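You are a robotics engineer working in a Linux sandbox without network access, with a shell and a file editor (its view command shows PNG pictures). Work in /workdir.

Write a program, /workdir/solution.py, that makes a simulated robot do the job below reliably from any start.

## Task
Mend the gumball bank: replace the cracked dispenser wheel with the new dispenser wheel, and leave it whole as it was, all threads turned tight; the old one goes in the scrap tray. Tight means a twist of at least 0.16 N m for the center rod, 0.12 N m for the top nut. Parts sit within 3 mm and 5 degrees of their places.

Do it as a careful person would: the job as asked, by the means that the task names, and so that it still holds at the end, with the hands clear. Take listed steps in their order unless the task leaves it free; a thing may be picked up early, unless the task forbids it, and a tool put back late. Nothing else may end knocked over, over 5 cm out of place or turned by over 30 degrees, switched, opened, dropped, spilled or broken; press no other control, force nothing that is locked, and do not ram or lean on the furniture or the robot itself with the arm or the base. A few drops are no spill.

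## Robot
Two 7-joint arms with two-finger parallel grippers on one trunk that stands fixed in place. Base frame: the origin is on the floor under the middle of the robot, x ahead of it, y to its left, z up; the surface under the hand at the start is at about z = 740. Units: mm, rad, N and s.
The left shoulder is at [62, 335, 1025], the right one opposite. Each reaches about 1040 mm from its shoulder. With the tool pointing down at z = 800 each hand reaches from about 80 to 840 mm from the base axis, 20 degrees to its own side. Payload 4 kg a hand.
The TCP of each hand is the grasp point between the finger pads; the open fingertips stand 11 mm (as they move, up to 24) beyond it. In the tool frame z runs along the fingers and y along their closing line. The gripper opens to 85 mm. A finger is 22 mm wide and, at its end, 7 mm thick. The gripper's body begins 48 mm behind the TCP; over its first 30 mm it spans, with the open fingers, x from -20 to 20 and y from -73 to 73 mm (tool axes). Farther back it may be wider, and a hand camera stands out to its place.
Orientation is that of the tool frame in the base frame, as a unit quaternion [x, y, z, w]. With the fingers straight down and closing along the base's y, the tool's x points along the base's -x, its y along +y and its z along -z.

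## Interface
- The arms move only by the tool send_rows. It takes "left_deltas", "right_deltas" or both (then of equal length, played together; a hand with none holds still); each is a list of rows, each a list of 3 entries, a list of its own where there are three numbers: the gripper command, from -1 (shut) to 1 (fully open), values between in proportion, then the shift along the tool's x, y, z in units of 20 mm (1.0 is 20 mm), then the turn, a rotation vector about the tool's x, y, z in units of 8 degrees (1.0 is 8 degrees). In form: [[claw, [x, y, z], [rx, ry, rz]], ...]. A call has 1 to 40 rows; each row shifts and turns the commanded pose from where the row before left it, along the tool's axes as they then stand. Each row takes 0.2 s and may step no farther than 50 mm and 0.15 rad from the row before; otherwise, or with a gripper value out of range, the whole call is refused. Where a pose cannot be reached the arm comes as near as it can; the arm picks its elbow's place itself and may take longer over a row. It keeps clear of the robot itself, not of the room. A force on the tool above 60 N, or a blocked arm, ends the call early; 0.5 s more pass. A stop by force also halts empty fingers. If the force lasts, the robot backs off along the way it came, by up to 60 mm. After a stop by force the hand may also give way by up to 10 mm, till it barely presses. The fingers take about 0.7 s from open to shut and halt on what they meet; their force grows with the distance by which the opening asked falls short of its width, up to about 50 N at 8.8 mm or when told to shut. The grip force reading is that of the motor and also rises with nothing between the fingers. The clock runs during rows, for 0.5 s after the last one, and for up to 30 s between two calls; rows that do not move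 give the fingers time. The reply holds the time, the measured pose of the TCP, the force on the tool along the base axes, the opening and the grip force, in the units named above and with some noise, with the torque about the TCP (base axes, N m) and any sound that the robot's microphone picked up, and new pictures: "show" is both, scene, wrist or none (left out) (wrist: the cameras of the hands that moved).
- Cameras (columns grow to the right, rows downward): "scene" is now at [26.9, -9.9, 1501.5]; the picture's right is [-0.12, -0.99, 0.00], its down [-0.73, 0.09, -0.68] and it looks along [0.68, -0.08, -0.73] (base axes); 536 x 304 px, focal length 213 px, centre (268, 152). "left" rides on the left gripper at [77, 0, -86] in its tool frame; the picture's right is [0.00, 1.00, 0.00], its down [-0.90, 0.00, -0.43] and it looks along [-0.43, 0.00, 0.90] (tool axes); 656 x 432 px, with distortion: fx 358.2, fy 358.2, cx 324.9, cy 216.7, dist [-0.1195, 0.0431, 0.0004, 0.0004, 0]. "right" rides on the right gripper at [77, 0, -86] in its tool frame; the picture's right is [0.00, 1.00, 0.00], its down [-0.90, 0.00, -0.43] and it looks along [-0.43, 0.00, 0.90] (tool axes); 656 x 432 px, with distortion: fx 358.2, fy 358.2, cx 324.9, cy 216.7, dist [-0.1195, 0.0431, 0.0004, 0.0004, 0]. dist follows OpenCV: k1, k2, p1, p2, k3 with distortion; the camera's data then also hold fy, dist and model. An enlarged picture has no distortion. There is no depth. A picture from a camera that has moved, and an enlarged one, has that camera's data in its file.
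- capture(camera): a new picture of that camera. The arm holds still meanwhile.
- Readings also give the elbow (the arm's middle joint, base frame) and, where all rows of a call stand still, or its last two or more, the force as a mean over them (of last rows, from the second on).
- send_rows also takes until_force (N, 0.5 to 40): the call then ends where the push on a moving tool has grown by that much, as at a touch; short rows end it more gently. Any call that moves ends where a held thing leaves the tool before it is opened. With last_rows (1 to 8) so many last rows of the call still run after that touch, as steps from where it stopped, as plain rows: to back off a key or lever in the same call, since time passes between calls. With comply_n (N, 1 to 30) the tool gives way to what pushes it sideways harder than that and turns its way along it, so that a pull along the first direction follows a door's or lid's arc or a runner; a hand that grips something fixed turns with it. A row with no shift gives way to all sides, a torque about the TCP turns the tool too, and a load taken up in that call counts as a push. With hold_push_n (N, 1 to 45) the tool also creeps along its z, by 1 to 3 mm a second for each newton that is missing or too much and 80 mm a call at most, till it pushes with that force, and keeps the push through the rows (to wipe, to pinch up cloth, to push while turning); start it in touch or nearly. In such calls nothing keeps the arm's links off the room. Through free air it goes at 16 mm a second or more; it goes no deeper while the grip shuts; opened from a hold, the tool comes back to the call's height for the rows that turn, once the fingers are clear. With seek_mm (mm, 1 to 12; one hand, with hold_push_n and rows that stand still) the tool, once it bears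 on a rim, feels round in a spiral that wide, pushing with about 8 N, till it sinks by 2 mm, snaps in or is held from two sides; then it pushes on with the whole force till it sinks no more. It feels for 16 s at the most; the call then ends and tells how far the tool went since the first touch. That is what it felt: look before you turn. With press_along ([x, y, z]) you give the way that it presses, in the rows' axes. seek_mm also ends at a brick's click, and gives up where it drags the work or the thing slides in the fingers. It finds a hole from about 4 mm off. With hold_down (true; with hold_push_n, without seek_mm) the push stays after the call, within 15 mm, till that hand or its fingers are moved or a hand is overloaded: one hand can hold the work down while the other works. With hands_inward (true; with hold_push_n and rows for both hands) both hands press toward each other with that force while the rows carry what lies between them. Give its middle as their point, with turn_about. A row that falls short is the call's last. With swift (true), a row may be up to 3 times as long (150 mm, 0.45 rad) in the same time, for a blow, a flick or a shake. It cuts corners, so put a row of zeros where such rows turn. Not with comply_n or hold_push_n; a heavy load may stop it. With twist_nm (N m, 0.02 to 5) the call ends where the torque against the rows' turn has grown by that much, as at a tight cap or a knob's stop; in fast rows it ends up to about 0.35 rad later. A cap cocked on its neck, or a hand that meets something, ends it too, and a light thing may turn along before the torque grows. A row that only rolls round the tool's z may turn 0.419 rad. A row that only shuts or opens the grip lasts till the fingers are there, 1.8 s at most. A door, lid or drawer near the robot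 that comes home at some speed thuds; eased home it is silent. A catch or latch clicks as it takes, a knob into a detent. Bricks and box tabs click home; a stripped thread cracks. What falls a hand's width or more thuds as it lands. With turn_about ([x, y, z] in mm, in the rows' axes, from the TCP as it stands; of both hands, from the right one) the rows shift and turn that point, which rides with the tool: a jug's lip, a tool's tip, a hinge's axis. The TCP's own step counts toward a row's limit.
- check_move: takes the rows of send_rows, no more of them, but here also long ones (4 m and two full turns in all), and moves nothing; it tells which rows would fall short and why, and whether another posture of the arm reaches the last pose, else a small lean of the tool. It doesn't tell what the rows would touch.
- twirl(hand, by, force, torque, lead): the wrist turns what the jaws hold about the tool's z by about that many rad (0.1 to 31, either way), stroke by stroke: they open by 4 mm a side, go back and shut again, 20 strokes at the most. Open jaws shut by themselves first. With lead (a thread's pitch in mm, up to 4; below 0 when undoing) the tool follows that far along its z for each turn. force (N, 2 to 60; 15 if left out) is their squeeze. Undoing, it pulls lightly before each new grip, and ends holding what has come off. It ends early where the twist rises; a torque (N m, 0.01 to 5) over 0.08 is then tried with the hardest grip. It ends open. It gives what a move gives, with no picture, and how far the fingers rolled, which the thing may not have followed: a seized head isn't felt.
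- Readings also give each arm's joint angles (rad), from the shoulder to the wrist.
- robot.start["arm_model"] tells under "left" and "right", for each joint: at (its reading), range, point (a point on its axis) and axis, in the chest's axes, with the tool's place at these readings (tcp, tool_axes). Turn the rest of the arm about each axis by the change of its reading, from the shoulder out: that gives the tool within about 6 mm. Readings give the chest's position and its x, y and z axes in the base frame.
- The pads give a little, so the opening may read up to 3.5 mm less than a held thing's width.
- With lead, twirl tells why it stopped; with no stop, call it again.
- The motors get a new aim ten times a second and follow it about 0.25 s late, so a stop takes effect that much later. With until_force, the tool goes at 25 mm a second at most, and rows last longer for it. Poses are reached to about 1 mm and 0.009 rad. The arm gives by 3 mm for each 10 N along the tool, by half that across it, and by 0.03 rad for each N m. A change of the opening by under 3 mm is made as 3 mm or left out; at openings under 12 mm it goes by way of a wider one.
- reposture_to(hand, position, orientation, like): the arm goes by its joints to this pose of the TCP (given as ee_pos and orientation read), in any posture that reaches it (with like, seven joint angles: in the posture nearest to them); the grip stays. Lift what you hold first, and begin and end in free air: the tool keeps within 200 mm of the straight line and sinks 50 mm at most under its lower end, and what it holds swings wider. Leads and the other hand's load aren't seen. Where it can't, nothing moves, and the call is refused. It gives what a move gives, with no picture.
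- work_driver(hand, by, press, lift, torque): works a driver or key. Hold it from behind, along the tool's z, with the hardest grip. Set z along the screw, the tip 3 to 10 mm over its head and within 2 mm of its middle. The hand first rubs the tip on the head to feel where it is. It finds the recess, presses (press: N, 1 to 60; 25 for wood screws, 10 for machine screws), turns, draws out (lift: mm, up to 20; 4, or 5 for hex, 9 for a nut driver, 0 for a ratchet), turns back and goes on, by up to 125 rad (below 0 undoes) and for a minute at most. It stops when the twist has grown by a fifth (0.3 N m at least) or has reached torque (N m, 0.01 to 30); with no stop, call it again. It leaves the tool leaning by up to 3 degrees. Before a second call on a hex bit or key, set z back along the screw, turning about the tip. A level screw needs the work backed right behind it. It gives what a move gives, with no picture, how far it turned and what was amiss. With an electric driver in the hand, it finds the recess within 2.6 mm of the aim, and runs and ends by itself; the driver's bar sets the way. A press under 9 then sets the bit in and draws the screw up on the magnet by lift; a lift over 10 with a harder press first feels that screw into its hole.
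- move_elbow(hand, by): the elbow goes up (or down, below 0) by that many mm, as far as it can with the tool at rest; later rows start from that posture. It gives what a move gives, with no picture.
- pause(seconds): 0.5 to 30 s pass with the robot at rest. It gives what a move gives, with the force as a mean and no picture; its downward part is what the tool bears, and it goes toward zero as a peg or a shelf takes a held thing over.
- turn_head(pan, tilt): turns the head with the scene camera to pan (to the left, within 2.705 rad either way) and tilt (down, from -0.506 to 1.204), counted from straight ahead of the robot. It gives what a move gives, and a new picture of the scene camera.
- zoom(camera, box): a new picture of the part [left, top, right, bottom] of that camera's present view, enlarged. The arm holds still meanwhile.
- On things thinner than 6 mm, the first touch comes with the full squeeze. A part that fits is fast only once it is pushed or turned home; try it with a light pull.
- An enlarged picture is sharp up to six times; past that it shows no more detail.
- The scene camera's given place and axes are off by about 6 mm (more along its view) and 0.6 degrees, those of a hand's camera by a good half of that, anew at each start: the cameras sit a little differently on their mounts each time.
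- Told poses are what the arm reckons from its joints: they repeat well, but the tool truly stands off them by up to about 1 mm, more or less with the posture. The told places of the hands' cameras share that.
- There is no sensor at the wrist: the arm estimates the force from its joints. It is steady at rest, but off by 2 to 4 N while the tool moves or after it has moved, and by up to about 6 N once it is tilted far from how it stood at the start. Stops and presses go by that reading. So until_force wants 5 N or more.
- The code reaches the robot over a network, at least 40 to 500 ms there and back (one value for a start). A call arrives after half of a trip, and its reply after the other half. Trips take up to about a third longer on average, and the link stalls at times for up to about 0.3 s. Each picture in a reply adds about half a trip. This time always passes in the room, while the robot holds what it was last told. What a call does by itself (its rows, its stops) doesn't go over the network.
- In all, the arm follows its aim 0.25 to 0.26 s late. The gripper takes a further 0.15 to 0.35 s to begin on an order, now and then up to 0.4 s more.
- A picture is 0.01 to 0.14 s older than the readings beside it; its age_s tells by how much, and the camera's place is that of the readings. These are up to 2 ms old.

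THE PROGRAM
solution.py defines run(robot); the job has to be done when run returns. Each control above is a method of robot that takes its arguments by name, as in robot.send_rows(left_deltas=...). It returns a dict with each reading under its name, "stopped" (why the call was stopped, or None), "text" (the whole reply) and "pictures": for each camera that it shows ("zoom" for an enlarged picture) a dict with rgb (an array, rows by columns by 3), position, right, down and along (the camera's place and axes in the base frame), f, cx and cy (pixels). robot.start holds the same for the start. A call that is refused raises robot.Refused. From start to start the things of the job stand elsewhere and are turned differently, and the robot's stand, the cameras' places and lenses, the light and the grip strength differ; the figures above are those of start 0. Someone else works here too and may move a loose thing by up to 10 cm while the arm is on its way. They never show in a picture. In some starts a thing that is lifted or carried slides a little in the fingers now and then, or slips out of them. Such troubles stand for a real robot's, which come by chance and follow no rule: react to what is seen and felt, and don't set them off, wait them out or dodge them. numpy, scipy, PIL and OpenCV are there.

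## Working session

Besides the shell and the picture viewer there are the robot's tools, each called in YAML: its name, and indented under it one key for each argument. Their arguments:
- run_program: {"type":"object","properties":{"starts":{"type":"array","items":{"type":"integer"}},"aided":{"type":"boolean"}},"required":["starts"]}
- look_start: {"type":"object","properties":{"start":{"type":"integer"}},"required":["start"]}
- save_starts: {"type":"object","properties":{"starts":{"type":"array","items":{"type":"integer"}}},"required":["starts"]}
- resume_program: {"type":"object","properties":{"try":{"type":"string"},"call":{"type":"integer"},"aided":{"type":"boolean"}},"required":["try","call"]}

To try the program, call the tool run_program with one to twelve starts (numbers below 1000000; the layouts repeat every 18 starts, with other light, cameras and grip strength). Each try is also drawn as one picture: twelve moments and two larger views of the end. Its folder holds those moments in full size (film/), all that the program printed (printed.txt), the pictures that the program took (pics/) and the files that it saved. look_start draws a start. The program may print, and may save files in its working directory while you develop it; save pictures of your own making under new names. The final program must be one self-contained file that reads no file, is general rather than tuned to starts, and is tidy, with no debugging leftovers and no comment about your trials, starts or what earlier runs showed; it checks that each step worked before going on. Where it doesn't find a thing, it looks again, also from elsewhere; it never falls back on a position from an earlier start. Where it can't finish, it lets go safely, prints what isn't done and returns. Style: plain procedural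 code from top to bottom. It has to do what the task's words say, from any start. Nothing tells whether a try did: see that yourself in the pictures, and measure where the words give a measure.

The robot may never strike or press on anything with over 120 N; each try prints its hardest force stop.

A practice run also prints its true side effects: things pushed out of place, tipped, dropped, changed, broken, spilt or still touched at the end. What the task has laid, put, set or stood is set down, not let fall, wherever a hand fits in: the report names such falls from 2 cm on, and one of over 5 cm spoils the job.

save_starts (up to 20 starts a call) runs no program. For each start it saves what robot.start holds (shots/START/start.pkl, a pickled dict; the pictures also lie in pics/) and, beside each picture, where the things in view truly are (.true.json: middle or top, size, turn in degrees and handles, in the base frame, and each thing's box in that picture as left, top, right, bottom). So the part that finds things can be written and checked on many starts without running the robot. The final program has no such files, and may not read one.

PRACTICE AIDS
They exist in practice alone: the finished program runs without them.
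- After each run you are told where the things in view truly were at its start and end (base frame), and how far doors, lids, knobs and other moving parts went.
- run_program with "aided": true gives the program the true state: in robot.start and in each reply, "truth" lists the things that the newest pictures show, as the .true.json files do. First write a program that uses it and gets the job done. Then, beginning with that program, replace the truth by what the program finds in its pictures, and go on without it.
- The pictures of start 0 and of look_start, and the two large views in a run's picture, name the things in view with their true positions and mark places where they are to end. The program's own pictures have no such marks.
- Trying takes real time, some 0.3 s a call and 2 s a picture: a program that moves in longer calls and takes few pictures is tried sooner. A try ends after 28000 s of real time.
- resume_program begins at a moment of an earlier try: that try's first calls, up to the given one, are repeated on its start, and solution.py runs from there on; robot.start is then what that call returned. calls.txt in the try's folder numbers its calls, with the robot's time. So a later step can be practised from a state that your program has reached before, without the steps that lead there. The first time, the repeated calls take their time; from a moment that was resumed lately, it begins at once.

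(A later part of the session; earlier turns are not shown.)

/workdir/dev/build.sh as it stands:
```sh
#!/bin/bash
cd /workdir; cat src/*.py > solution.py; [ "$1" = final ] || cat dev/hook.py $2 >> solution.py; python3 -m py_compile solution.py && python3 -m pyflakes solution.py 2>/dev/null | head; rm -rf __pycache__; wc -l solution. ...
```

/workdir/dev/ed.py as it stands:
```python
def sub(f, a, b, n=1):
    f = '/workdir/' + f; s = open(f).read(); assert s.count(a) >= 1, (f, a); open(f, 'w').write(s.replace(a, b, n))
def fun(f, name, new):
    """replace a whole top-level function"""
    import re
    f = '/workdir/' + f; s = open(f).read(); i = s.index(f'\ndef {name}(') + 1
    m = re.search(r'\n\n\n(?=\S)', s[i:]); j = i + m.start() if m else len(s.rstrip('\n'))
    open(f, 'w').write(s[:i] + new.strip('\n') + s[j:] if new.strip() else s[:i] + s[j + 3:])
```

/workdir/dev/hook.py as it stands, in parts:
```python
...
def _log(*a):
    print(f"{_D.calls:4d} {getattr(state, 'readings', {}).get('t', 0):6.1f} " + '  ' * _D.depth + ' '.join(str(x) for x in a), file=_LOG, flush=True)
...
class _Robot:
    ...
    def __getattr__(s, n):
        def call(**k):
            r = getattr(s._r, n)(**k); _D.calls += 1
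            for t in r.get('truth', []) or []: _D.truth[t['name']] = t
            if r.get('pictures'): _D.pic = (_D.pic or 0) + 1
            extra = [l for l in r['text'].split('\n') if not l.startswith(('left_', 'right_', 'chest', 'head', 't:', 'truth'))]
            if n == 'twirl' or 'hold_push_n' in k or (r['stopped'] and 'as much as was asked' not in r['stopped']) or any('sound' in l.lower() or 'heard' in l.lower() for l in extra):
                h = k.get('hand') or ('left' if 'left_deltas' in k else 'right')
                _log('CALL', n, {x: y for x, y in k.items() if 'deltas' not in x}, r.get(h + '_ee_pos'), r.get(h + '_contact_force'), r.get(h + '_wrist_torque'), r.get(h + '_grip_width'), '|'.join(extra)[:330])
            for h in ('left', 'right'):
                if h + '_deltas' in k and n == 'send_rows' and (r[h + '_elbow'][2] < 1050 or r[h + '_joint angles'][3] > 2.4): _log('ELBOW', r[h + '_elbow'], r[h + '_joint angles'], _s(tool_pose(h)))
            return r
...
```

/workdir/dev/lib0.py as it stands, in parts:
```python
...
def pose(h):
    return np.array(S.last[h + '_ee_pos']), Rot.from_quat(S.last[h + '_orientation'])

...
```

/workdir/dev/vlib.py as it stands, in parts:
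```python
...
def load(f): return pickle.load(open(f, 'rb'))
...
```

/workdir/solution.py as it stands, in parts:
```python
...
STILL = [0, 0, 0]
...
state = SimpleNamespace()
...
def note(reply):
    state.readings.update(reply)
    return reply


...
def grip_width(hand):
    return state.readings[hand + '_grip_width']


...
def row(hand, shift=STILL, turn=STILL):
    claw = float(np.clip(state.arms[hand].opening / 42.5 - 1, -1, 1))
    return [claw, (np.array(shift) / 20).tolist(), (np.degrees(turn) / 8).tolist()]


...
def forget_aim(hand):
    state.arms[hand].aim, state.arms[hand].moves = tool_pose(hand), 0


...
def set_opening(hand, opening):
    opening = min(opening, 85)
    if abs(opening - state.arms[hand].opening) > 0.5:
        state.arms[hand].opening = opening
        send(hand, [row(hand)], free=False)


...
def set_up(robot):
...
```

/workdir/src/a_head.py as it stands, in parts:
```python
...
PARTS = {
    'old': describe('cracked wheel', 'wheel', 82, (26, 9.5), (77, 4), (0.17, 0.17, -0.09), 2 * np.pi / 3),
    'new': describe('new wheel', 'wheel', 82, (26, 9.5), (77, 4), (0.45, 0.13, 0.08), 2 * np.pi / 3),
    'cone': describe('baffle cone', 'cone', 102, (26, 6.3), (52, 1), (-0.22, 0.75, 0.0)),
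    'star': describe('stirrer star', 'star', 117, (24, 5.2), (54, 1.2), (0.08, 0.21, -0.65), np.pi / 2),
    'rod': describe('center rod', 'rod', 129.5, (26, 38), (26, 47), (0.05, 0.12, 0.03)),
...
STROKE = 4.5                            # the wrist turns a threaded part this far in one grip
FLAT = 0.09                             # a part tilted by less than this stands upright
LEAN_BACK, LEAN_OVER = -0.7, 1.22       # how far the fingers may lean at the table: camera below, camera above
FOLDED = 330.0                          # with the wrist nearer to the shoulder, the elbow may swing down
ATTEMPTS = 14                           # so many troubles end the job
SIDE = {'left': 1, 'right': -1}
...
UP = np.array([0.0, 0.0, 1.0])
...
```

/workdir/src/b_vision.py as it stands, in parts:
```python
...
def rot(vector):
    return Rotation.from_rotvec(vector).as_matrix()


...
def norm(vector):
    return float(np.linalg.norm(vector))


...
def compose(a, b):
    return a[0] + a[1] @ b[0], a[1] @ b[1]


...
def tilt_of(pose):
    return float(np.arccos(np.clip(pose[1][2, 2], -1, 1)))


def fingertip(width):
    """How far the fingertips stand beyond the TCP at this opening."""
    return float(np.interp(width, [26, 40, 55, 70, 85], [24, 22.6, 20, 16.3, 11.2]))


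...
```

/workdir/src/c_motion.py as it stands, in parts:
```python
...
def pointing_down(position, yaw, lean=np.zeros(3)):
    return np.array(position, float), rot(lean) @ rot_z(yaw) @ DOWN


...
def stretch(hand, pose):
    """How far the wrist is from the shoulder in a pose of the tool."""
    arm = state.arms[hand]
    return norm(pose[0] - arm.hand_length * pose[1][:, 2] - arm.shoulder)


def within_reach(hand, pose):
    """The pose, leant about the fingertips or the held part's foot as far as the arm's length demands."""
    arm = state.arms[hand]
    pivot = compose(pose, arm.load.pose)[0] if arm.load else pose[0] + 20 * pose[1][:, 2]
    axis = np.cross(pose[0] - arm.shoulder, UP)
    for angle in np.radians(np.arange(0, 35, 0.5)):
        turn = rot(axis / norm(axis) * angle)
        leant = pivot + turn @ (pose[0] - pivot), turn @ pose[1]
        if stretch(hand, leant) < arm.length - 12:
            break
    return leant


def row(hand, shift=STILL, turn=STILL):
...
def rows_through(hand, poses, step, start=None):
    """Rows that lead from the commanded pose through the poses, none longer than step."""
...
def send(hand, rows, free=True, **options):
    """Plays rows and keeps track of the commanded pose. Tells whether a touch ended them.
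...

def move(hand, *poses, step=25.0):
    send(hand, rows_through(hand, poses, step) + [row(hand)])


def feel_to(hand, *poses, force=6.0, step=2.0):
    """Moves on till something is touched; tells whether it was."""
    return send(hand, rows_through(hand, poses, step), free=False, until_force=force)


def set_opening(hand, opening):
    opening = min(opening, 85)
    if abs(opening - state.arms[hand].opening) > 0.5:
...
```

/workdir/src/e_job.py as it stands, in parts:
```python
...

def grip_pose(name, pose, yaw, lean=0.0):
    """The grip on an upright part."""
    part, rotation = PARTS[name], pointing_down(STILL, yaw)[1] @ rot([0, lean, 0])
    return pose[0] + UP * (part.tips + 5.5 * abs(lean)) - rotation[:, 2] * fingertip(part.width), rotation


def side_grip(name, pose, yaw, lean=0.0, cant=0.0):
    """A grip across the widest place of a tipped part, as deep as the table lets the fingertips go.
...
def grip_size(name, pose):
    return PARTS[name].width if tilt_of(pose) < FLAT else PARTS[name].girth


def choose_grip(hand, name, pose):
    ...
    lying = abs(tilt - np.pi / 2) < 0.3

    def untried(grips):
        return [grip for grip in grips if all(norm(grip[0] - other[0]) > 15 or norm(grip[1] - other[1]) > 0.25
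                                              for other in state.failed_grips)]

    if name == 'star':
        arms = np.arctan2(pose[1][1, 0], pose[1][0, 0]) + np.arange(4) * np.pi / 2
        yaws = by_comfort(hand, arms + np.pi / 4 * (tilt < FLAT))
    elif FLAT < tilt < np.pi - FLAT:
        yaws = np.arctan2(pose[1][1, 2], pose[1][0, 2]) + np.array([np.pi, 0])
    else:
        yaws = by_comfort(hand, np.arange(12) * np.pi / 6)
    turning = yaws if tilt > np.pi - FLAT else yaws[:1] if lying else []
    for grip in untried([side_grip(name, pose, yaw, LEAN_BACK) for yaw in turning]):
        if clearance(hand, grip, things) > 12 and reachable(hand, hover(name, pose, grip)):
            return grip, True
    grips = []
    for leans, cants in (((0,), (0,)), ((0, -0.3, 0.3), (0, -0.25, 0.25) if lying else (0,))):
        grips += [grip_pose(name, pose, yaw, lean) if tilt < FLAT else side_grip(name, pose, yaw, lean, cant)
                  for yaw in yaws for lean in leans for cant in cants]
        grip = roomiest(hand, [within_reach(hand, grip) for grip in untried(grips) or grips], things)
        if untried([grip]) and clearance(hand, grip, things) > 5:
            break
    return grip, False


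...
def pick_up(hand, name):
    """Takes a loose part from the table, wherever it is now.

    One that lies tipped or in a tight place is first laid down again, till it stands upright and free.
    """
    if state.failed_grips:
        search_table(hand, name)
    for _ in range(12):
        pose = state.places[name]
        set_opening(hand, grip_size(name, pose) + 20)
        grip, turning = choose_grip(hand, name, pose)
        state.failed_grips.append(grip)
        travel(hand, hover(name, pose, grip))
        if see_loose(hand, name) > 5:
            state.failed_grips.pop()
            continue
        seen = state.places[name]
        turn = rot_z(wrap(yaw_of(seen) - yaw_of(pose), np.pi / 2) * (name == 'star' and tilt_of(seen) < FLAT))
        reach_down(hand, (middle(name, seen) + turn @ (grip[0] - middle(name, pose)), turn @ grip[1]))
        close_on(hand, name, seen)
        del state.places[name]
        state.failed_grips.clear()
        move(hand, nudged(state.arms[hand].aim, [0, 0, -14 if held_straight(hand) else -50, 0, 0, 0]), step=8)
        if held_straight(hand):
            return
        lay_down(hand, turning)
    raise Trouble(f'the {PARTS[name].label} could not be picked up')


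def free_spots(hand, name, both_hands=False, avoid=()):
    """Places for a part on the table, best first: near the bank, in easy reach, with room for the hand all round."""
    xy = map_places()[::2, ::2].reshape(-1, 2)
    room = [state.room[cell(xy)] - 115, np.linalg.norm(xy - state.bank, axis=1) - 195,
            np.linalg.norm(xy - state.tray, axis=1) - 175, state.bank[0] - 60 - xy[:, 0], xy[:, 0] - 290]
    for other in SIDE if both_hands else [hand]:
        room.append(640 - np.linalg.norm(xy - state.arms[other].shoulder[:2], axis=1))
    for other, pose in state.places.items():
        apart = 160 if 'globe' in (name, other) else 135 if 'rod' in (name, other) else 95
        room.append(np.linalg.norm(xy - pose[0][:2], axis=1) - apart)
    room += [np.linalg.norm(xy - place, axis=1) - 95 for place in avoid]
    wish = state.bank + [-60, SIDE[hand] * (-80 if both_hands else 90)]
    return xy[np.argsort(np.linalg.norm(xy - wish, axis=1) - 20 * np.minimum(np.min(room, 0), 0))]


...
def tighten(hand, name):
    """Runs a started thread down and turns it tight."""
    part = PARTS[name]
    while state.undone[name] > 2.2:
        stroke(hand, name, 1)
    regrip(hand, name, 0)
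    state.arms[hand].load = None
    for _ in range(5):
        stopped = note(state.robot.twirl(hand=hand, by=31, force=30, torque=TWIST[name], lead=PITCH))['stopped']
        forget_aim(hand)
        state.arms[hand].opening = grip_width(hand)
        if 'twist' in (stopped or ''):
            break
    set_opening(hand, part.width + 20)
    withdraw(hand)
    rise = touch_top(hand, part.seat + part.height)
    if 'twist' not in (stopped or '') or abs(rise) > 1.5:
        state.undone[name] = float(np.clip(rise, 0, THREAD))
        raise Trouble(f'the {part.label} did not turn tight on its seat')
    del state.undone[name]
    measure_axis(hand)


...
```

resume_program:
  try: "022_start11"
  call: 429
  aided: true

```text
start 11: the program ran to its end; ended at 1417 s after 98 calls; force stops 0; side effects: none; picture: runs/028_start11/film.png
truly, at the start (base frame, mm): new dispenser wheel middle [575.0, -306.0, 750.0], turned 138.0 degrees; baffle cone middle [625.0, -150.0, 849.0], turned -90.0 degrees; stirrer star middle [625.0, -150.0, 863.0], turned -90.0 degrees; clear globe middle [625.0, -150.0, 884.0], turned -90.0 degrees; neck collar middle [625.0, -150.0, 937.0], turned -90.0 degrees; domed lid middle [625.0, -150.0, 949.0], turned -90.0 degrees; center rod middle [625.0, -150.0, 918.0], turned -90.0 degrees; top nut middle [625.0, -150.0, 967.0], turned -90.0 degrees; cracked dispenser wheel middle [625.0, -150.0, 832.0], turned -90.0 degrees; scrap top [575.0, 116.0, 744.0], turned -89.0 degrees; scrap tray middle [575.0, 116.0, 755.0], turned -89.0 degrees; gumball bank stand middle [624.0, -150.0, 810.0], turned -90.0 degrees
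truly, at the end (base frame, mm): new dispenser wheel middle [625.0, -150.0, 832.0], turned -90.0 degrees; baffle cone middle [626.0, -150.0, 849.0], turned -90.0 degrees; stirrer star middle [626.0, -150.0, 863.0], turned 90.0 degrees; clear globe middle [625.0, -150.0, 884.0], turned -90.0 degrees; neck collar middle [626.0, -149.0, 937.0], turned -90.0 degrees; domed lid middle [625.0, -150.0, 949.0], turned -90.0 degrees; center rod middle [625.0, -150.0, 919.0], turned 102.0 degrees; top nut middle [625.0, -150.0, 967.0], turned -104.0 degrees; cracked dispenser wheel middle [575.0, 112.0, 754.0], turned -67.0 degrees; scrap top [575.0, 116.0, 744.0], turned -89.0 degrees; gumball bank stand middle [625.0, -150.0, 810.0], turned -90.0 degrees; scrap tray middle [575.0, 116.0, 755.0], turned -89.0 degrees
held [0.0, -0.19, 0.04] 1.03 {'domed lid': -90.0, 'center rod': 102.0, 'top nut': 1.0}
air 0.03 stopped in row 10  [0.04, -0.05, 0.03]
air 0.06  [-0.05, -0.08, 0.05]
air 0.1  [0.17, -0.11, 0.07]
air 0.13  [0.04, -0.13, 0.02]
air 0.16  [0.03, -0.08, -0.02]
air 0.2  [0.07, 0.05, 0.04]
0.03 fingers rolled: 0.0|strokes: 2|stopped: the twist at the wrist rose to the torque asked for
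    [-0.14, 0.07, -0.13] 0.733 {'domed lid': -90.0, 'center rod': 102.0, 'top nut': 57.0}
0.08 fingers rolled: 0.733|strokes: 2|stopped: the twist at the wrist rose to the torque asked for
    [0.09, -0.11, -0.02] 1.051 {'domed lid': -90.0, 'center rod': 102.0, 'top nut': 54.0}
0.12 fingers rolled: 1.274|strokes: 3|stopped: the twist at the wrist rose to the torque asked for
    [0.22, -0.19, 0.0] -0.394 {'domed lid': -90.0, 'center rod': 102.0, 'top nut': 19.0}
0.16 fingers rolled: 0.838|strokes: 2|stopped: the twist at the wrist rose to the torque asked for
    [0.16, -0.14, 0.04] 1.145 {'domed lid': -90.0, 'center rod': 102.0, 'top nut': 24.0}
0.22 fingers rolled: 1.728|strokes: 3|stopped: the twist at the wrist rose to the torque asked for
    [-0.03, -0.01, -0.03] -0.005 {'domed lid': -90.0, 'center rod': 102.0, 'top nut': -48.0}
0.22 fingers rolled: 0.017|strokes: 2|stopped: the twist at the wrist rose to the torque asked for
    [-0.03, -0.24, -0.01] 1.051 {'domed lid': -90.0, 'center rod': 102.0, 'top nut': -24.0}
0.3 fingers rolled: 0.82|strokes: 2|stopped: the twist at the wrist rose to the torque asked for
    [-0.11, -0.02, 0.08] 1.026 {'domed lid': -90.0, 'center rod': 102.0, 'top nut': -28.0}
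0.4 fingers rolled: 4.416|strokes: 4|stopped: the twist at the wrist rose to the torque asked for
    [0.08, -0.2, -0.06] -0.148 {'domed lid': -90.0, 'center rod': 102.0, 'top nut': -100.0}
0.6 fingers rolled: 6.004|strokes: 5
    [-0.07, -0.04, -0.02] -1.515 {'domed lid': -90.0, 'center rod': 102.0, 'top nut': -104.0}
```

```bash
cd /workdir; cat src/*.py > solution.py; cat >> solution.py <<'E'

def run(robot):
    import pickle
    s0=pickle.load(open('/workdir/shots/11/start.pkl','rb'))
    class R: start=s0
    set_up(R); state.robot=robot
    r=note(robot.pause(seconds=0.5)); hand='right'; forget_aim(hand); arm=state.arms[hand]; arm.opening=grip_width(hand)
    def show(tag):
        r=note(robot.pause(seconds=0.5)); T={t['name']:t for t in robot.capture(camera='right')['truth']}
        print(tag, {n:T[n]['yaw'] for n in T if n in('center rod','gumball bank stand')})
    show('start'); set_opening(hand,0)
    for tw in (0.13,0.16,0.19,0.22,0.25,0.28,0.32):
        r=note(robot.send_rows(right_deltas=[row(hand,STILL,[0,0,0.006])]*30, twist_nm=tw)); forget_aim(hand)
        set_opening(hand,36); show(f"{tw} {(r['stopped'] or '')[:18]}"); set_opening(hand,0)
    set_opening(hand,42)
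E
```

```text
(no output)
```

resume_program:
  try: "022_start11"
  call: 323
  aided: true

```text
start 11: the program ran to its end; ended at 860 s after 40 calls; force stops 0; side effects: none; picture: runs/029_start11/film.png
truly, at the start (base frame, mm): new dispenser wheel middle [575.0, -306.0, 750.0], turned 138.0 degrees; baffle cone middle [625.0, -150.0, 849.0], turned -90.0 degrees; stirrer star middle [625.0, -150.0, 863.0], turned -90.0 degrees; clear globe middle [625.0, -150.0, 884.0], turned -90.0 degrees; neck collar middle [625.0, -150.0, 937.0], turned -90.0 degrees; domed lid middle [625.0, -150.0, 949.0], turned -90.0 degrees; center rod middle [625.0, -150.0, 918.0], turned -90.0 degrees; top nut middle [625.0, -150.0, 967.0], turned -90.0 degrees; cracked dispenser wheel middle [625.0, -150.0, 832.0], turned -90.0 degrees; scrap top [575.0, 116.0, 744.0], turned -89.0 degrees; scrap tray middle [575.0, 116.0, 755.0], turned -89.0 degrees; gumball bank stand middle [624.0, -150.0, 810.0], turned -90.0 degrees
truly, at the end (base frame, mm): new dispenser wheel middle [625.0, -150.0, 832.0], turned -90.0 degrees; baffle cone middle [625.0, -151.0, 849.0], turned -90.0 degrees; stirrer star middle [625.0, -151.0, 863.0], turned 90.0 degrees; clear globe middle [461.0, -40.0, 791.0], turned -90.0 degrees; neck collar middle [531.0, -390.0, 748.0], turned -90.0 degrees; domed lid middle [430.0, -199.0, 750.0], turned -90.0 degrees; center rod middle [625.0, -150.0, 918.0], turned 97.0 degrees; top nut middle [496.0, -212.0, 748.0], turned 58.0 degrees; cracked dispenser wheel middle [575.0, 112.0, 754.0], turned -67.0 degrees; scrap top [575.0, 116.0, 744.0], turned -89.0 degrees; gumball bank stand middle [625.0, -150.0, 810.0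], turned -90.0 degrees; scrap tray middle [575.0, 116.0, 755.0], turned -89.0 degrees
start {'center rod': 102.0, 'gumball bank stand': -90.0}
0.13 stopped in row 2 ( {'center rod': 102.0, 'gumball bank stand': -90.0}
0.16 stopped in row 3 ( {'center rod': 102.0, 'gumball bank stand': -90.0}
0.19 stopped in row 3 ( {'center rod': 102.0, 'gumball bank stand': -90.0}
0.22 stopped in row 4 ( {'center rod': 101.0, 'gumball bank stand': -90.0}
0.25 stopped in row 4 ( {'center rod': 101.0, 'gumball bank stand': -90.0}
0.28 stopped in row 5 ( {'center rod': 101.0, 'gumball bank stand': -90.0}
0.32 stopped in row 20  {'center rod': 97.0, 'gumball bank stand': -90.0}
```

```bash
cd /workdir; python3 - <<'E'
exec(open('dev/ed.py').read())
fun('src/c_motion.py','within_reach','''
def within_reach(hand, pose):
    """The pose, leant about the fingertips or the held part's foot as far as the arm's reach demands."""
    arm = state.arms[hand]
    pivot = compose(pose, arm.load.pose)[0] if arm.load else pose[0] + 20 * pose[1][:, 2]
    axis = np.cross(pose[0] - arm.shoulder, UP) * (1 if stretch(hand, pose) > FOLDED else -1)
    for angle in np.radians(np.arange(0, 35, 0.5)):
        turn = rot(axis / norm(axis) * angle)
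        leant = pivot + turn @ (pose[0] - pivot), turn @ pose[1]
        if NEAREST < stretch(hand, leant) < arm.length - 12:
            break
    return leant
''')
fun('src/c_motion.py','move','''
def move(hand, *poses, step=25.0):
    """Moves through free air. A leaning hand goes in short stages, so that a sinking elbow is raised in time."""
    rows = rows_through(hand, poses, step) + [row(hand)]
    stage = 6 if max(pose[1][2, 2] for pose in (state.arms[hand].aim, *poses)) > -0.9 else len(rows)
    for first in range(0, len(rows), stage):
        send(hand, rows[first:first + stage])
        if state.readings[hand + '_elbow'][2] < state.table + 340:
            note(state.robot.move_elbow(hand=hand, by=250))
            forget_aim(hand)
''')
sub('src/a_head.py', "FOLDED = 330.0                          # with the wrist nearer to the shoulder, the elbow may swing down\n",
 "NEAREST, FOLDED = 255.0, 330.0          # the least way from shoulder to wrist: for an upright hand, a leaning one\n")
sub('src/e_job.py', '''        room.append(640 - np.linalg.norm(xy - state.arms[other].shoulder[:2], axis=1))
''', '''        away = np.linalg.norm(xy - state.arms[other].shoulder[:2], axis=1)
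        room += [640 - away, away - NEAREST - 15]
''')
sub('src/e_job.py', '''        if 'twist' in (stopped or ''):
            break
''', '''        tight = 'rose to the torque' in (stopped or '')
        if tight:
            break
''')
sub('src/e_job.py', "if 'twist' not in (stopped or '') or abs(rise) > 1.5:", "if not tight or abs(rise) > 1.5:")
sub('dev/hook.py', "if h + '_deltas' in k and n == 'send_rows' and (r[h + '_elbow'][2] < 1050 or r[h + '_joint angles'][3] > 2.4): _log('ELBOW',", "if (n == 'move_elbow' and k['hand'] == h) or h + '_deltas' in k and n == 'send_rows' and (r[h + '_elbow'][2] < 1080 or r[h + '_joint angles'][3] > 2.5): _log('ELBOW' if n == 'send_rows' else 'RAISED',")
E
dev/build.sh dev dev/x_drop.py; grep -n "old\b" runs/025_start17/log.txt | tail -40 | cut -c1-200
```

```text
1800 solution.py
368: 445  905.2 > lift_off right old
371: 449  911.4   fit old True T[626.0, 0.0, 832.0] y-90.0 t0 z822.0
373: 452  917.8   close_on right old <625.3,-0.4,822.2 y-60.1 t0.1,0.1> -> None
375: 459  937.1 DROP old lean 0 h 30 near True T[559.0, -94.0, 755.0] y56.0 t9 z739.0
378: 460  938.8     > search_table right old
379: 462  945.2       likely_marks . old [563.17, -94.56] -> ([582.0, -114.12, 739.9] [371.09, -214.57, 739.9] [557.63, -94.56, 749.9] [676.82, -269.19, 749.9])
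380: 463  945.2       recognise old [582.0, -114.12, 739.9] -> <559.9,-94.6,745.5 y85.7 t-7.2,4.4> tilt 8 T[559.0, -94.0, 755.0] y56.0 t9 z739.0 pic 119
381: 463  945.2       > look_down_on right old <559.9,-94.6,745.5 y85.7 t-7.2,4.4>
382: 465  960.2         recognise old [558.62, -93.84, 755.35] -> <560.4,-94.6,745.9 y-34.3 t-7.7,4.1> tilt 9 T[559.0, -94.0, 755.0] y56.0 t9 z739.0 pic 120
384: 465  960.2 > pick_up right old
385: 466  967.3   choose_grip right old <560.4,-94.6,745.9 y-34.3 t-7.7,4.1> -> (<557.5,-93.0,758.4 y-27.7 t-15.0,7.9v> False)
388: 469  978.2   fit old True T[559.0, -94.0, 755.0] y56.0 t9 z739.0
392: 472  982.0 > pick_up right old
393: 472  982.0   > search_table right old
394: 474  985.2     likely_marks . old [560.24, -94.16] -> ([581.11, -115.03, 739.9] [375.65, -210.43, 739.9] [557.49, -96.91, 749.9] [532.71, -105.17, 749.9])
395: 475  985.2     recognise old [581.11, -115.03, 739.9] -> <560.0,-94.6,745.6 y-154.3 t-7.3,4.3> tilt 8 T[559.0, -94.0, 755.0] y56.0 t9 z739.0 pic 123
396: 475  985.2     > look_down_on right old <560.0,-94.6,745.6 y-154.3 t-7.3,4.3>
397: 477  996.5       recognise old [558.68, -93.88, 755.51] -> <560.0,-94.5,745.6 y85.7 t-7.3,4.3> tilt 8 T[559.0, -94.0, 755.0] y56.0 t9 z739.0 pic 124
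399: 477  996.5   choose_grip right old <560.0,-94.5,745.6 y85.7 t-7.3,4.3> -> (<557.1,-92.8,758.4 y149.5 t-14.6,8.6v> False)
402: 480 1009.5   fit old True T[559.0, -94.0, 755.0] y56.0 t9 z739.0
406: 483 1013.2 > pick_up right old
407: 483 1013.2   > search_table right old
408: 485 1017.9     likely_marks . old [560.45, -94.3] -> ([579.84, -114.32, 739.9] [373.95, -212.89, 739.9] [557.71, -94.3, 749.9] [530.23, -105.29, 749.9])
409: 486 1017.9     recognise old [579.84, -114.32, 739.9] -> <559.8,-94.7,745.4 y-154.3 t-7.3,4.3> tilt 8 T[559.0, -94.0, 755.0] y56.0 t9 z739.0 pic 127
410: 486 1017.9     > look_down_on right old <559.8,-94.7,745.4 y-154.3 t-7.3,4.3>
411: 488 1027.8       recognise old [558.57, -93.91, 755.28] -> <560.1,-94.7,745.4 y-154.3 t-7.2,4.4> tilt 8 T[559.0, -94.0, 755.0] y56.0 t9 z739.0 pic 128
413: 488 1027.8   choose_grip right old <560.1,-94.7,745.4 y-154.3 t-7.2,4.4> -> (<559.6,-94.4,758.3 y-31.3 t-0.0,-0.0v> False)
417: 491 1041.0 > pick_up right old
418: 491 1041.0   > search_table right old
419: 493 1044.0     likely_marks . old [560.12, -94.69] -> ([581.84, -114.28, 739.9] [374.58, -211.88, 739.9] [557.34, -94.69, 749.9] [532.39, -105.78, 749.9])
420: 494 1044.0     recognise old [581.84, -114.28, 739.9] -> <559.8,-95.1,744.2 y85.3 t-5.9,5.2> tilt 8 T[559.0, -94.0, 755.0] y56.0 t9 z739.0 pic 130
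421: 494 1044.0     > look_down_on right old <559.8,-95.1,744.2 y85.3 t-5.9,5.2>
422: 496 1059.3       recognise old [558.78, -94.23, 754.07] -> <560.5,-94.4,745.5 y-34.3 t-7.8,4.1> tilt 9 T[559.0, -94.0, 755.0] y56.0 t9 z739.0 pic 131
424: 496 1059.3   choose_grip right old <560.5,-94.4,745.5 y-34.3 t-7.8,4.1> -> (<560.0,-94.1,758.4 y152.3 t-0.0,-0.0v> False)
```

```bash
cd /workdir; python3 - <<'E'
exec(open('dev/ed.py').read())
sub('src/a_head.py', "FLAT = 0.09                             # a part tilted by less than this stands upright\n",
 "FLAT, TIPPED = 0.09, 0.35               # a part stands flat up to the first tilt and lies tipped from the second\n")
fun('src/e_job.py','grip_pose','''
def grip_pose(name, pose, yaw, lean=0.0):
    """The usual grip on a standing part, from along its axis."""
    part, axis = PARTS[name], pose[1][:, 2]
    rotation = pointing_down(STILL, yaw, np.cross(UP, axis))[1] @ rot([0, lean, 0])
    return pose[0] + axis * (part.tips + 5.5 * abs(lean)) - rotation[:, 2] * fingertip(part.width), rotation
''')
sub('src/e_job.py', "return PARTS[name].width if tilt_of(pose) < FLAT else PARTS[name].girth", "return PARTS[name].width if tilt_of(pose) < TIPPED else PARTS[name].girth")
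sub('src/e_job.py', "arms + np.pi / 4 * (tilt < FLAT))", "arms + np.pi / 4 * (tilt < TIPPED))")
sub('src/e_job.py', "grip_pose(name, pose, yaw, lean) if tilt < FLAT else", "grip_pose(name, pose, yaw, lean) if tilt < TIPPED else")
sub('src/e_job.py', "(name == 'star' and tilt_of(seen) < FLAT))", "(name == 'star' and tilt_of(seen) < TIPPED))")
E
dev/build.sh dev dev/x_drop.py; grep -n "star" runs/025_start1/log.txt | sed -n 1,60p | cut -c1-220 | grep -v "likely\|refine" | tail -32
```

```text
1801 solution.py
289: 363  754.1   choose_grip right star <419.9,-419.0,750.4 y29.9 t1.0,1.5v> -> (<425.1,-416.0,764.1 y-150.1 t32.0,18.4v> True)
291: 365  761.5   fit star True T[421.0, -419.0, 746.0] y-60.0 t180 z740.0
293: 368  766.2   close_on right star <418.3,-419.9,750.9 y29.8 t0.5,0.1v> -> None
295: 370  768.4     load star True <4.3,0.0,13.4 y-180.0 t36.5,1.3v> T[449.0, -403.0, 784.0] y-60.0 t179 z778.0 q [0.81, 0.78, 0.36] pic 88
296: 370  768.4     ! laying_pose Trouble there is no room to lay the stirrer star down
297: 370  768.4     ! lay_down Trouble there is no room to lay the stirrer star down
298: 370  768.4   ! pick_up Trouble there is no room to lay the stirrer star down
301: 371  768.4     load star True <4.3,0.0,13.6 y-179.8 t36.3,1.6v> T[449.0, -403.0, 784.0] y-60.0 t179 z778.0 q [0.81, 0.77, 0.47] pic 89
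304: 376  782.0     > look_down_on right star <300.0,-79.7,751.7 y119.7 t1.1,1.3v>
305: 378  784.1       recognise star [299.91, -79.83, 745.92] -> <298.3,-78.4,739.5 y29.6 t-0.6,0.7> tilt 1 T[299.0, -78.0, 746.0] y30.0 t180 z740.0 pic 90
307: 378  784.1 > pick_up right star
308: 379  788.1   choose_grip right star <298.3,-78.4,739.6 y29.6 t0.0,0.0> -> (<298.3,-78.4,768.8 y-15.4 t-0.0,-0.0v> False)
310: 381  790.3   fit star True T[299.0, -78.0, 746.0] y30.0 t180 z740.0
312: 385  795.6   ! close_on Trouble the fingers did not close on the stirrer star
313: 385  795.6   ! pick_up Trouble the fingers did not close on the stirrer star
315: 385  795.6 > pick_up right star
316: 385  795.6   > search_table right star
318: 388  799.2     recognise star [294.84, -81.02, 739.6] -> <295.1,-79.3,750.1 y23.0 t0.8,1.5v> tilt 178 T[298.0, -79.0, 746.0] y22.0 t180 z740.0 pic 93
319: 388  799.2     > look_down_on right star <295.1,-79.3,750.1 y23.0 t0.8,1.5v>
320: 390  805.4       recognise star [295.04, -79.46, 744.37] -> <296.0,-79.2,750.9 y22.7 t0.6,0.6v> tilt 179 T[298.0, -79.0, 746.0] y22.0 t180 z740.0 pic 94
322: 392  809.5   choose_grip right star <296.0,-79.2,750.9 y22.7 t0.6,0.6v> -> (<293.7,-73.7,764.5 y-67.3 t-14.2,34.1v> True)
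324: 394  812.6   fit star True T[298.0, -79.0, 746.0] y22.0 t180 z740.0
326: 397  817.2   close_on right star <297.4,-80.5,750.6 y22.6 t0.5,-0.3v> -> None
328: 399  819.4     load star True <4.1,-0.5,13.8 y89.6 t36.7,0.6v> T[284.0, -49.0, 784.0] y22.0 t179 z778.0 q [0.84, 0.79, 0.35] pic 96
332: 404  832.7     > look_down_on right star <338.3,244.8,763.9 y150.8 t26.3,46.8>
334: 408  850.5       recognise star [340.94, 249.5, 765.91] -> <334.2,239.8,739.9 y-29.5 t0.6,0.2> tilt 1 T[336.0, 240.0, 746.0] y-29.0 t0 z740.0 pic 97
336: 409  854.9   choose_grip right star <334.2,239.8,739.6 y-29.5 t0.0,-0.0> -> (<334.2,239.8,768.8 y-74.5 t-0.0,-0.0v> False)
338: 411  856.3   fit star True T[336.0, 240.0, 746.0] y-29.0 t0 z740.0
340: 414  861.0   close_on right star <334.4,239.6,739.6 y-29.6 t0.0,-0.0> -> None
341: 416  862.2 load star True <-1.1,-1.1,30.1 y46.8 t-1.2,-0.2> T[335.0, 239.0, 760.0] y-29.0 t0 z754.0 q [0.79, 0.76, 0.84] pic 99
343: 418  870.1   load star True <-1.2,-0.8,29.3 y46.6 t-0.9,0.1> T[461.0, -339.0, 763.0] y-45.0 t1 z756.0 q [0.81, 0.78, 0.85] pic 100
346: 423  875.9   fit star True T[461.0, -339.0, 746.0] y-45.0 t0 z740.0
```

run_program:
  starts: [1,3,4,7,9,12,13,17]
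  aided: true

```text
start 1: the program ran to its end; ended at 1185 s after 701 calls; force stops 0; side effects: none; picture: runs/030_start1/film.png
truly, at the start (base frame, mm): new dispenser wheel middle [586.0, -240.0, 750.0], turned -37.0 degrees; baffle cone middle [575.0, 0.0, 849.0], turned -90.0 degrees; stirrer star middle [575.0, 0.0, 863.0], turned -90.0 degrees; clear globe middle [575.0, 0.0, 884.0], turned -90.0 degrees; neck collar middle [575.0, 0.0, 937.0], turned -90.0 degrees; domed lid middle [575.0, 0.0, 949.0], turned -90.0 degrees; center rod middle [575.0, 0.0, 918.0], turned -90.0 degrees; top nut middle [575.0, 0.0, 967.0], turned -90.0 degrees; cracked dispenser wheel middle [575.0, 0.0, 832.0], turned -90.0 degrees; scrap top [539.0, 226.0, 744.0], turned -119.0 degrees; scrap tray middle [539.0, 226.0, 755.0], turned -119.0 degrees; gumball bank stand middle [574.0, 0.0, 810.0], turned -90.0 degrees
truly, at the end (base frame, mm): new dispenser wheel middle [586.0, -240.0, 750.0], turned -37.0 degrees; baffle cone middle [411.0, -377.0, 747.0], turned -56.0 degrees; stirrer star middle [302.0, -60.0, 746.0], turned -15.0 degrees; clear globe middle [393.0, 70.0, 791.0], turned -90.0 degrees; neck collar middle [491.0, -251.0, 748.0], turned -78.0 degrees; domed lid middle [391.0, -90.0, 750.0], turned -92.0 degrees; center rod middle [351.0, -240.0, 789.0], turned -19.0 degrees; top nut middle [461.0, -159.0, 748.0], turned -11.0 degrees; cracked dispenser wheel middle [352.0, 230.0, 750.0], turned -93.0 degrees; scrap top [539.0, 226.0, 744.0], turned -119.0 degrees; scrap tray middle [539.0, 226.0, 755.0], turned -119.0 degrees; gumball bank stand middle [574.0, 0.0, 810.0], turned -90.0 degrees
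nut r=214 tilt 180 z 748.0 -> OK 153s 
lid r=91 tilt 10 z 752.0 -> OK 80s 
collar r=306 tilt 180 z 748.0 -> OK 83s 
globe r=195 tilt 0 z 791.0 -> OK 58s ['the fingers did not close on the clear globe']
rod r=466 tilt 90 z 753.0 -> OK 89s 
star r=110 tilt 0 z 746.0 -> OK 63s 
cone r=489 tilt 180 z 747.0 -> FAIL 112s ['there is no room to lay the baffle cone down', 'there is no room to lay the baffle cone down', 'there is no room to lay the baffle cone down', 'there is no room to lay the baffle cone down']
old r=348 tilt 0 z 750.0 -> OK 40s

start 3: the program ran to its end; ended at 1197 s after 681 calls; force stops 0; side effects: none; picture: runs/030_start3/film.png
truly, at the start (base frame, mm): new dispenser wheel middle [480.0, -462.0, 750.0], turned -133.0 degrees; baffle cone middle [575.0, -150.0, 849.0], turned -90.0 degrees; stirrer star middle [575.0, -150.0, 863.0], turned -90.0 degrees; clear globe middle [575.0, -150.0, 884.0], turned -90.0 degrees; neck collar middle [575.0, -150.0, 937.0], turned -90.0 degrees; domed lid middle [575.0, -150.0, 949.0], turned -90.0 degrees; center rod middle [575.0, -150.0, 918.0], turned -90.0 degrees; top nut middle [575.0, -150.0, 967.0], turned -90.0 degrees; cracked dispenser wheel middle [575.0, -150.0, 832.0], turned -90.0 degrees; scrap top [614.0, 245.0, 744.0], turned -125.0 degrees; gumball bank stand middle [574.0, -150.0, 810.0], turned -90.0 degrees; scrap tray middle [614.0, 245.0, 755.0], turned -125.0 degrees
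truly, at the end (base frame, mm): baffle cone middle [310.0, -221.0, 747.0], turned -57.0 degrees; stirrer star middle [380.0, -450.0, 746.0], turned 64.0 degrees; clear globe middle [390.0, -81.0, 791.0], turned -91.0 degrees; neck collar middle [390.0, -350.0, 748.0], turned 48.0 degrees; domed lid middle [399.0, -240.0, 750.0], turned -99.0 degrees; center rod middle [569.0, 179.0, 753.0], turned -125.0 degrees; top nut middle [479.0, -320.0, 748.0], turned -5.0 degrees; cracked dispenser wheel middle [510.0, 40.0, 750.0], turned -51.0 degrees; scrap top [615.0, 248.0, 744.0], turned -126.0 degrees; gumball bank stand middle [575.0, -150.0, 810.0], turned -90.0 degrees; scrap tray middle [615.0, 248.0, 755.0], turned -126.0 degrees
nut r=138 tilt 180 z 748.0 -> OK 138s 
lid r=107 tilt 0 z 750.0 -> OK 48s 
collar r=257 tilt 90 z 768.0 -> OK 82s 
globe r=190 tilt 0 z 791.0 -> OK 66s ['the clear globe slipped out of the fingers']
rod r=328 tilt 90 z 753.0 -> FAIL 256s ['the center rod was not found', 'the center rod was not found', 'the center rod was not found', 'the center rod was not found']
star r=266 tilt 0 z 762.0 -> OK 61s 
cone r=105 tilt 0 z 747.0 -> OK 27s 
old r=200 tilt 0 z 750.0 -> OK 35s

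start 4: the program ran to its end; ended at 1144 s after 614 calls; force stops 0; side effects: none; picture: runs/030_start4/film.png
truly, at the start (base frame, mm): new dispenser wheel middle [665.0, -183.0, 750.0], turned 139.0 degrees; baffle cone middle [625.0, 0.0, 849.0], turned -90.0 degrees; stirrer star middle [625.0, 0.0, 863.0], turned -90.0 degrees; clear globe middle [625.0, 0.0, 884.0], turned -90.0 degrees; neck collar middle [625.0, 0.0, 937.0], turned -90.0 degrees; domed lid middle [625.0, 0.0, 949.0], turned -90.0 degrees; center rod middle [625.0, 0.0, 918.0], turned -90.0 degrees; top nut middle [625.0, 0.0, 967.0], turned -90.0 degrees; cracked dispenser wheel middle [625.0, 0.0, 832.0], turned -90.0 degrees; scrap top [624.0, 316.0, 744.0], turned -87.0 degrees
truly, at the end (base frame, mm): new dispenser wheel middle [665.0, -183.0, 750.0], turned 139.0 degrees; baffle cone middle [549.0, 313.0, 747.0], turned -53.0 degrees; stirrer star middle [360.0, -61.0, 746.0], turned 134.0 degrees; clear globe middle [390.0, -253.0, 791.0], turned -89.0 degrees; neck collar middle [430.0, 8.0, 748.0], turned 25.0 degrees; domed lid middle [450.0, -91.0, 750.0], turned -85.0 degrees; center rod middle [560.0, -312.0, 789.0], turned -77.0 degrees; top nut middle [529.0, -171.0, 748.0], turned -128.0 degrees; cracked dispenser wheel middle [471.0, 119.0, 750.0], turned -114.0 degrees; scrap top [640.0, 319.0, 744.0], turned -87.0 degrees; gumball bank stand middle [625.0, 0.0, 810.0], turned -90.0 degrees; scrap tray middle [640.0, 319.0, 755.0], turned -87.0 degrees
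nut r=228 tilt 180 z 748.0 -> OK 93s 
lid r=100 tilt 0 z 750.0 -> OK 50s 
collar r=213 tilt 180 z 748.0 -> OK 81s 
globe r=346 tilt 0 z 791.0 -> OK 25s 
rod r=406 tilt 90 z 753.0 -> OK 63s 
star r=213 tilt 165 z 748.0 -> OK 150s ['the fingers did not close on the stirrer star']
cone r=316 tilt 0 z 747.0 -> FAIL 110s ['the fingers did not close on the baffle cone', 'the right arm was stopped: stopped in row 1 (right hand): the held thing left the tool; the commanded pose is now the measured one', 'the fingers did not close on the baffle cone', 'the fingers did not close on the baffle cone']
old r=119 tilt 0 z 750.0 -> OK 66s

start 7: the program ran to its end; ended at 882 s after 394 calls; force stops 0; side effects: none; picture: runs/030_start7/film.png
truly, at the start (base frame, mm): new dispenser wheel middle [598.0, -213.0, 750.0], turned 17.0 degrees; baffle cone middle [575.0, -50.0, 849.0], turned -90.0 degrees; stirrer star middle [575.0, -50.0, 863.0], turned -90.0 degrees; clear globe middle [575.0, -50.0, 884.0], turned -90.0 degrees; neck collar middle [575.0, -50.0, 937.0], turned -90.0 degrees; domed lid middle [575.0, -50.0, 949.0], turned -90.0 degrees; center rod middle [575.0, -50.0, 918.0], turned -90.0 degrees; top nut middle [575.0, -50.0, 967.0], turned -90.0 degrees; cracked dispenser wheel middle [575.0, -50.0, 832.0], turned -90.0 degrees; scrap top [715.0, 173.0, 744.0], turned -123.0 degrees
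truly, at the end (base frame, mm): new dispenser wheel middle [598.0, -213.0, 750.0], turned 17.0 degrees; baffle cone middle [299.0, -140.0, 747.0], turned -77.0 degrees; stirrer star middle [470.0, -389.0, 746.0], turned -45.0 degrees; clear globe middle [389.0, 20.0, 791.0], turned -90.0 degrees; neck collar middle [510.0, -299.0, 748.0], turned -108.0 degrees; domed lid middle [390.0, -139.0, 750.0], turned -122.0 degrees; top nut middle [459.0, -209.0, 748.0], turned -138.0 degrees; cracked dispenser wheel middle [449.0, 171.0, 750.0], turned -90.0 degrees; scrap top [715.0, 173.0, 744.0], turned -123.0 degrees; gumball bank stand middle [575.0, -50.0, 810.0], turned -90.0 degrees; scrap tray middle [715.0, 173.0, 755.0], turned -123.0 degrees
nut r=257 tilt 0 z 748.0 -> OK 33s 
lid r=109 tilt 0 z 750.0 -> OK 72s 
collar r=106 tilt 0 z 748.0 -> OK 73s 
globe r=200 tilt 0 z 791.0 -> OK 32s 
rod r=325 tilt 0 z 789.0 -> OK 32s 
star r=341 tilt 0 z 746.0 -> OK 38s 
cone r=116 tilt 0 z 747.0 -> OK 34s 
old r=255 tilt 0 z 750.0 -> OK 40s

start 9: the program ran to its end; ended at 1119 s after 545 calls; force stops 0; side effects: none; picture: runs/030_start9/film.png
truly, at the start (base frame, mm): new dispenser wheel middle [461.0, -313.0, 750.0], turned 147.0 degrees; baffle cone middle [625.0, -100.0, 849.0], turned -90.0 degrees; stirrer star middle [625.0, -100.0, 863.0], turned -90.0 degrees; clear globe middle [625.0, -100.0, 884.0], turned -90.0 degrees; neck collar middle [625.0, -100.0, 937.0], turned -90.0 degrees; domed lid middle [625.0, -100.0, 949.0], turned -90.0 degrees; center rod middle [625.0, -100.0, 918.0], turned -90.0 degrees; top nut middle [625.0, -100.0, 967.0], turned -90.0 degrees; cracked dispenser wheel middle [625.0, -100.0,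 832.0], turned -90.0 degrees; scrap top [684.0, 301.0, 744.0], turned -75.0 degrees; gumball bank stand middle [624.0, -100.0, 810.0], turned -90.0 degrees
truly, at the end (base frame, mm): new dispenser wheel middle [461.0, -313.0, 750.0], turned 147.0 degrees; baffle cone middle [370.0, -340.0, 747.0], turned 174.0 degrees; stirrer star middle [370.0, -240.0, 746.0], turned -45.0 degrees; clear globe middle [480.0, 39.0, 791.0], turned -90.0 degrees; neck collar middle [430.0, -120.0, 748.0], turned 76.0 degrees; domed lid middle [460.0, -210.0, 750.0], turned -85.0 degrees; center rod middle [560.0, -430.0, 789.0], turned -63.0 degrees; cracked dispenser wheel middle [421.0, 190.0, 750.0], turned -175.0 degrees; scrap top [684.0, 301.0, 744.0], turned -75.0 degrees; scrap tray middle [684.0, 301.0, 755.0], turned -75.0 degrees; gumball bank stand middle [625.0, -100.0, 810.0], turned -90.0 degrees
nut r=125 tilt 85 z 753.0 -> OK 99s 
lid r=91 tilt 10 z 752.0 -> OK 60s 
collar r=293 tilt 180 z 748.0 -> OK 92s 
globe r=199 tilt 0 z 791.0 -> OK 30s 
rod r=517 tilt 90 z 753.0 -> OK 118s 
star r=317 tilt 0 z 746.0 -> OK 33s 
cone r=105 tilt 0 z 747.0 -> OK 62s 
old r=117 tilt 0 z 750.0 -> OK 97s

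start 12: the program ran to its end; ended at 1080 s after 556 calls; force stops 0; side effects: none; picture: runs/030_start12/film.png
truly, at the start (base frame, mm): new dispenser wheel middle [490.0, -190.0, 750.0], turned 87.0 degrees; baffle cone middle [575.0, -50.0, 849.0], turned -90.0 degrees; stirrer star middle [575.0, -50.0, 863.0], turned -90.0 degrees; clear globe middle [575.0, -50.0, 884.0], turned -90.0 degrees; neck collar middle [575.0, -50.0, 937.0], turned -90.0 degrees; domed lid middle [575.0, -50.0, 949.0], turned -90.0 degrees; center rod middle [575.0, -50.0, 918.0], turned -90.0 degrees; top nut middle [575.0, -50.0, 967.0], turned -90.0 degrees; cracked dispenser wheel middle [575.0, -50.0, 832.0], turned -90.0 degrees; scrap top [565.0, 189.0, 744.0], turned -102.0 degrees; scrap tray middle [565.0, 189.0, 755.0], turned -102.0 degrees; gumball bank stand middle [574.0, -50.0, 810.0], turned -90.0 degrees
truly, at the end (base frame, mm): new dispenser wheel middle [490.0, -190.0, 750.0], turned 87.0 degrees; baffle cone middle [301.0, -111.0, 747.0], turned -33.0 degrees; stirrer star middle [319.0, -200.0, 746.0], turned 45.0 degrees; clear globe middle [390.0, 18.0, 791.0], turned -90.0 degrees; neck collar middle [411.0, -251.0, 748.0], turned -112.0 degrees; domed lid middle [511.0, -291.0, 750.0], turned -89.0 degrees; center rod middle [410.0, -391.0, 789.0], turned 45.0 degrees; top nut middle [400.0, -140.0, 748.0], turned -15.0 degrees; cracked dispenser wheel middle [380.0, 180.0, 750.0], turned 115.0 degrees; scrap top [565.0, 189.0, 744.0], turned -102.0 degrees; scrap tray middle [565.0, 189.0, 755.0], turned -102.0 degrees; gumball bank stand middle [574.0, -50.0, 810.0], turned -90.0 degrees
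nut r=91 tilt 0 z 748.0 -> OK 64s 
lid r=104 tilt 0 z 750.0 -> OK 61s 
collar r=121 tilt 0 z 748.0 -> OK 51s 
globe r=197 tilt 0 z 791.0 -> OK 25s 
rod r=472 tilt 90 z 753.0 -> OK 69s 
star r=353 tilt 180 z 746.0 -> OK 113s 
cone r=117 tilt 0 z 747.0 -> OK 58s 
old r=350 tilt 180 z 750.0 -> OK 127s

start 13: the program ran to its end; ended at 1163 s after 537 calls; force stops 0; side effects: none; picture: runs/030_start13/film.png
truly, at the start (base frame, mm): new dispenser wheel middle [674.0, -294.0, 750.0], turned -7.0 degrees; baffle cone middle [575.0, -50.0, 849.0], turned -90.0 degrees; stirrer star middle [575.0, -50.0, 863.0], turned -90.0 degrees; clear globe middle [575.0, -50.0, 884.0], turned -90.0 degrees; neck collar middle [575.0, -50.0, 937.0], turned -90.0 degrees; domed lid middle [575.0, -50.0, 949.0], turned -90.0 degrees; center rod middle [575.0, -50.0, 918.0], turned -90.0 degrees; top nut middle [575.0, -50.0, 967.0], turned -90.0 degrees; cracked dispenser wheel middle [575.0, -50.0, 832.0], turned -90.0 degrees; scrap top [704.0, 318.0, 744.0], turned -114.0 degrees; gumball bank stand middle [574.0, -50.0, 810.0], turned -90.0 degrees
truly, at the end (base frame, mm): new dispenser wheel middle [674.0, -294.0, 750.0], turned -7.0 degrees; baffle cone middle [359.0, -341.0, 747.0], turned -111.0 degrees; stirrer star middle [309.0, -171.0, 746.0], turned 45.0 degrees; clear globe middle [391.0, 18.0, 791.0], turned -90.0 degrees; neck collar middle [389.0, -251.0, 748.0], turned 167.0 degrees; domed lid middle [400.0, -141.0, 750.0], turned -164.0 degrees; center rod middle [509.0, -361.0, 789.0], turned 171.0 degrees; top nut middle [479.0, -221.0, 748.0], turned -83.0 degrees; cracked dispenser wheel middle [450.0, 169.0, 750.0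], turned -66.0 degrees; scrap top [704.0, 318.0, 744.0], turned -114.0 degrees; gumball bank stand middle [575.0, -50.0, 810.0], turned -90.0 degrees; scrap tray middle [704.0, 318.0, 755.0], turned -114.0 degrees
nut r=230 tilt 85 z 753.0 -> OK 73s 
lid r=152 tilt 180 z 750.0 -> OK 79s 
collar r=227 tilt 180 z 748.0 -> OK 114s 
globe r=196 tilt 0 z 791.0 -> OK 31s 
rod r=163 tilt 90 z 753.0 -> OK 126s 
star r=292 tilt 0 z 746.0 -> OK 37s 
cone r=101 tilt 0 z 747.0 -> OK 72s 
old r=129 tilt 0 z 750.0 -> OK 77s

start 17: the program ran to its end; ended at 950 s after 478 calls; force stops 0; side effects: none; picture: runs/030_start17/film.png
truly, at the start (base frame, mm): new dispenser wheel middle [577.0, -185.0, 750.0], turned -14.0 degrees; baffle cone middle [625.0, 0.0, 849.0], turned -90.0 degrees; stirrer star middle [625.0, 0.0, 863.0], turned -90.0 degrees; clear globe middle [625.0, 0.0, 884.0], turned -90.0 degrees; neck collar middle [625.0, 0.0, 937.0], turned -90.0 degrees; domed lid middle [625.0, 0.0, 949.0], turned -90.0 degrees; center rod middle [625.0, 0.0, 918.0], turned -90.0 degrees; top nut middle [625.0, 0.0, 967.0], turned -90.0 degrees; cracked dispenser wheel middle [625.0, 0.0, 832.0], turned -90.0 degrees; scrap top [727.0, 231.0, 744.0], turned -115.0 degrees
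truly, at the end (base frame, mm): new dispenser wheel middle [577.0, -185.0, 750.0], turned -14.0 degrees; baffle cone middle [430.0, -310.0, 747.0], turned -128.0 degrees; stirrer star middle [561.0, -330.0, 746.0], turned 135.0 degrees; clear globe middle [450.0, 89.0, 791.0], turned -90.0 degrees; neck collar middle [425.0, -226.0, 748.0], turned -104.0 degrees; domed lid middle [430.0, -70.0, 750.0], turned -92.0 degrees; center rod middle [360.0, -190.0, 789.0], turned 143.0 degrees; top nut middle [490.0, -150.0, 748.0], turned -100.0 degrees; cracked dispenser wheel middle [361.0, 230.0, 750.0], turned -157.0 degrees; scrap top [727.0, 231.0, 744.0], turned -115.0 degrees; gumball bank stand middle [624.0, 0.0, 810.0], turned -90.0 degrees; scrap tray middle [727.0, 231.0, 755.0], turned -115.0 degrees
nut r=250 tilt 0 z 748.0 -> OK 40s 
lid r=105 tilt 0 z 750.0 -> OK 49s 
collar r=94 tilt 8 z 751.0 -> OK 72s 
globe r=196 tilt 0 z 791.0 -> OK 25s 
rod r=364 tilt 90 z 753.0 -> OK 80s 
star r=103 tilt 0 z 746.0 -> OK 42s 
cone r=123 tilt 0 z 747.0 -> OK 59s 
old r=114 tilt 0 z 750.0 -> OK 78s
```

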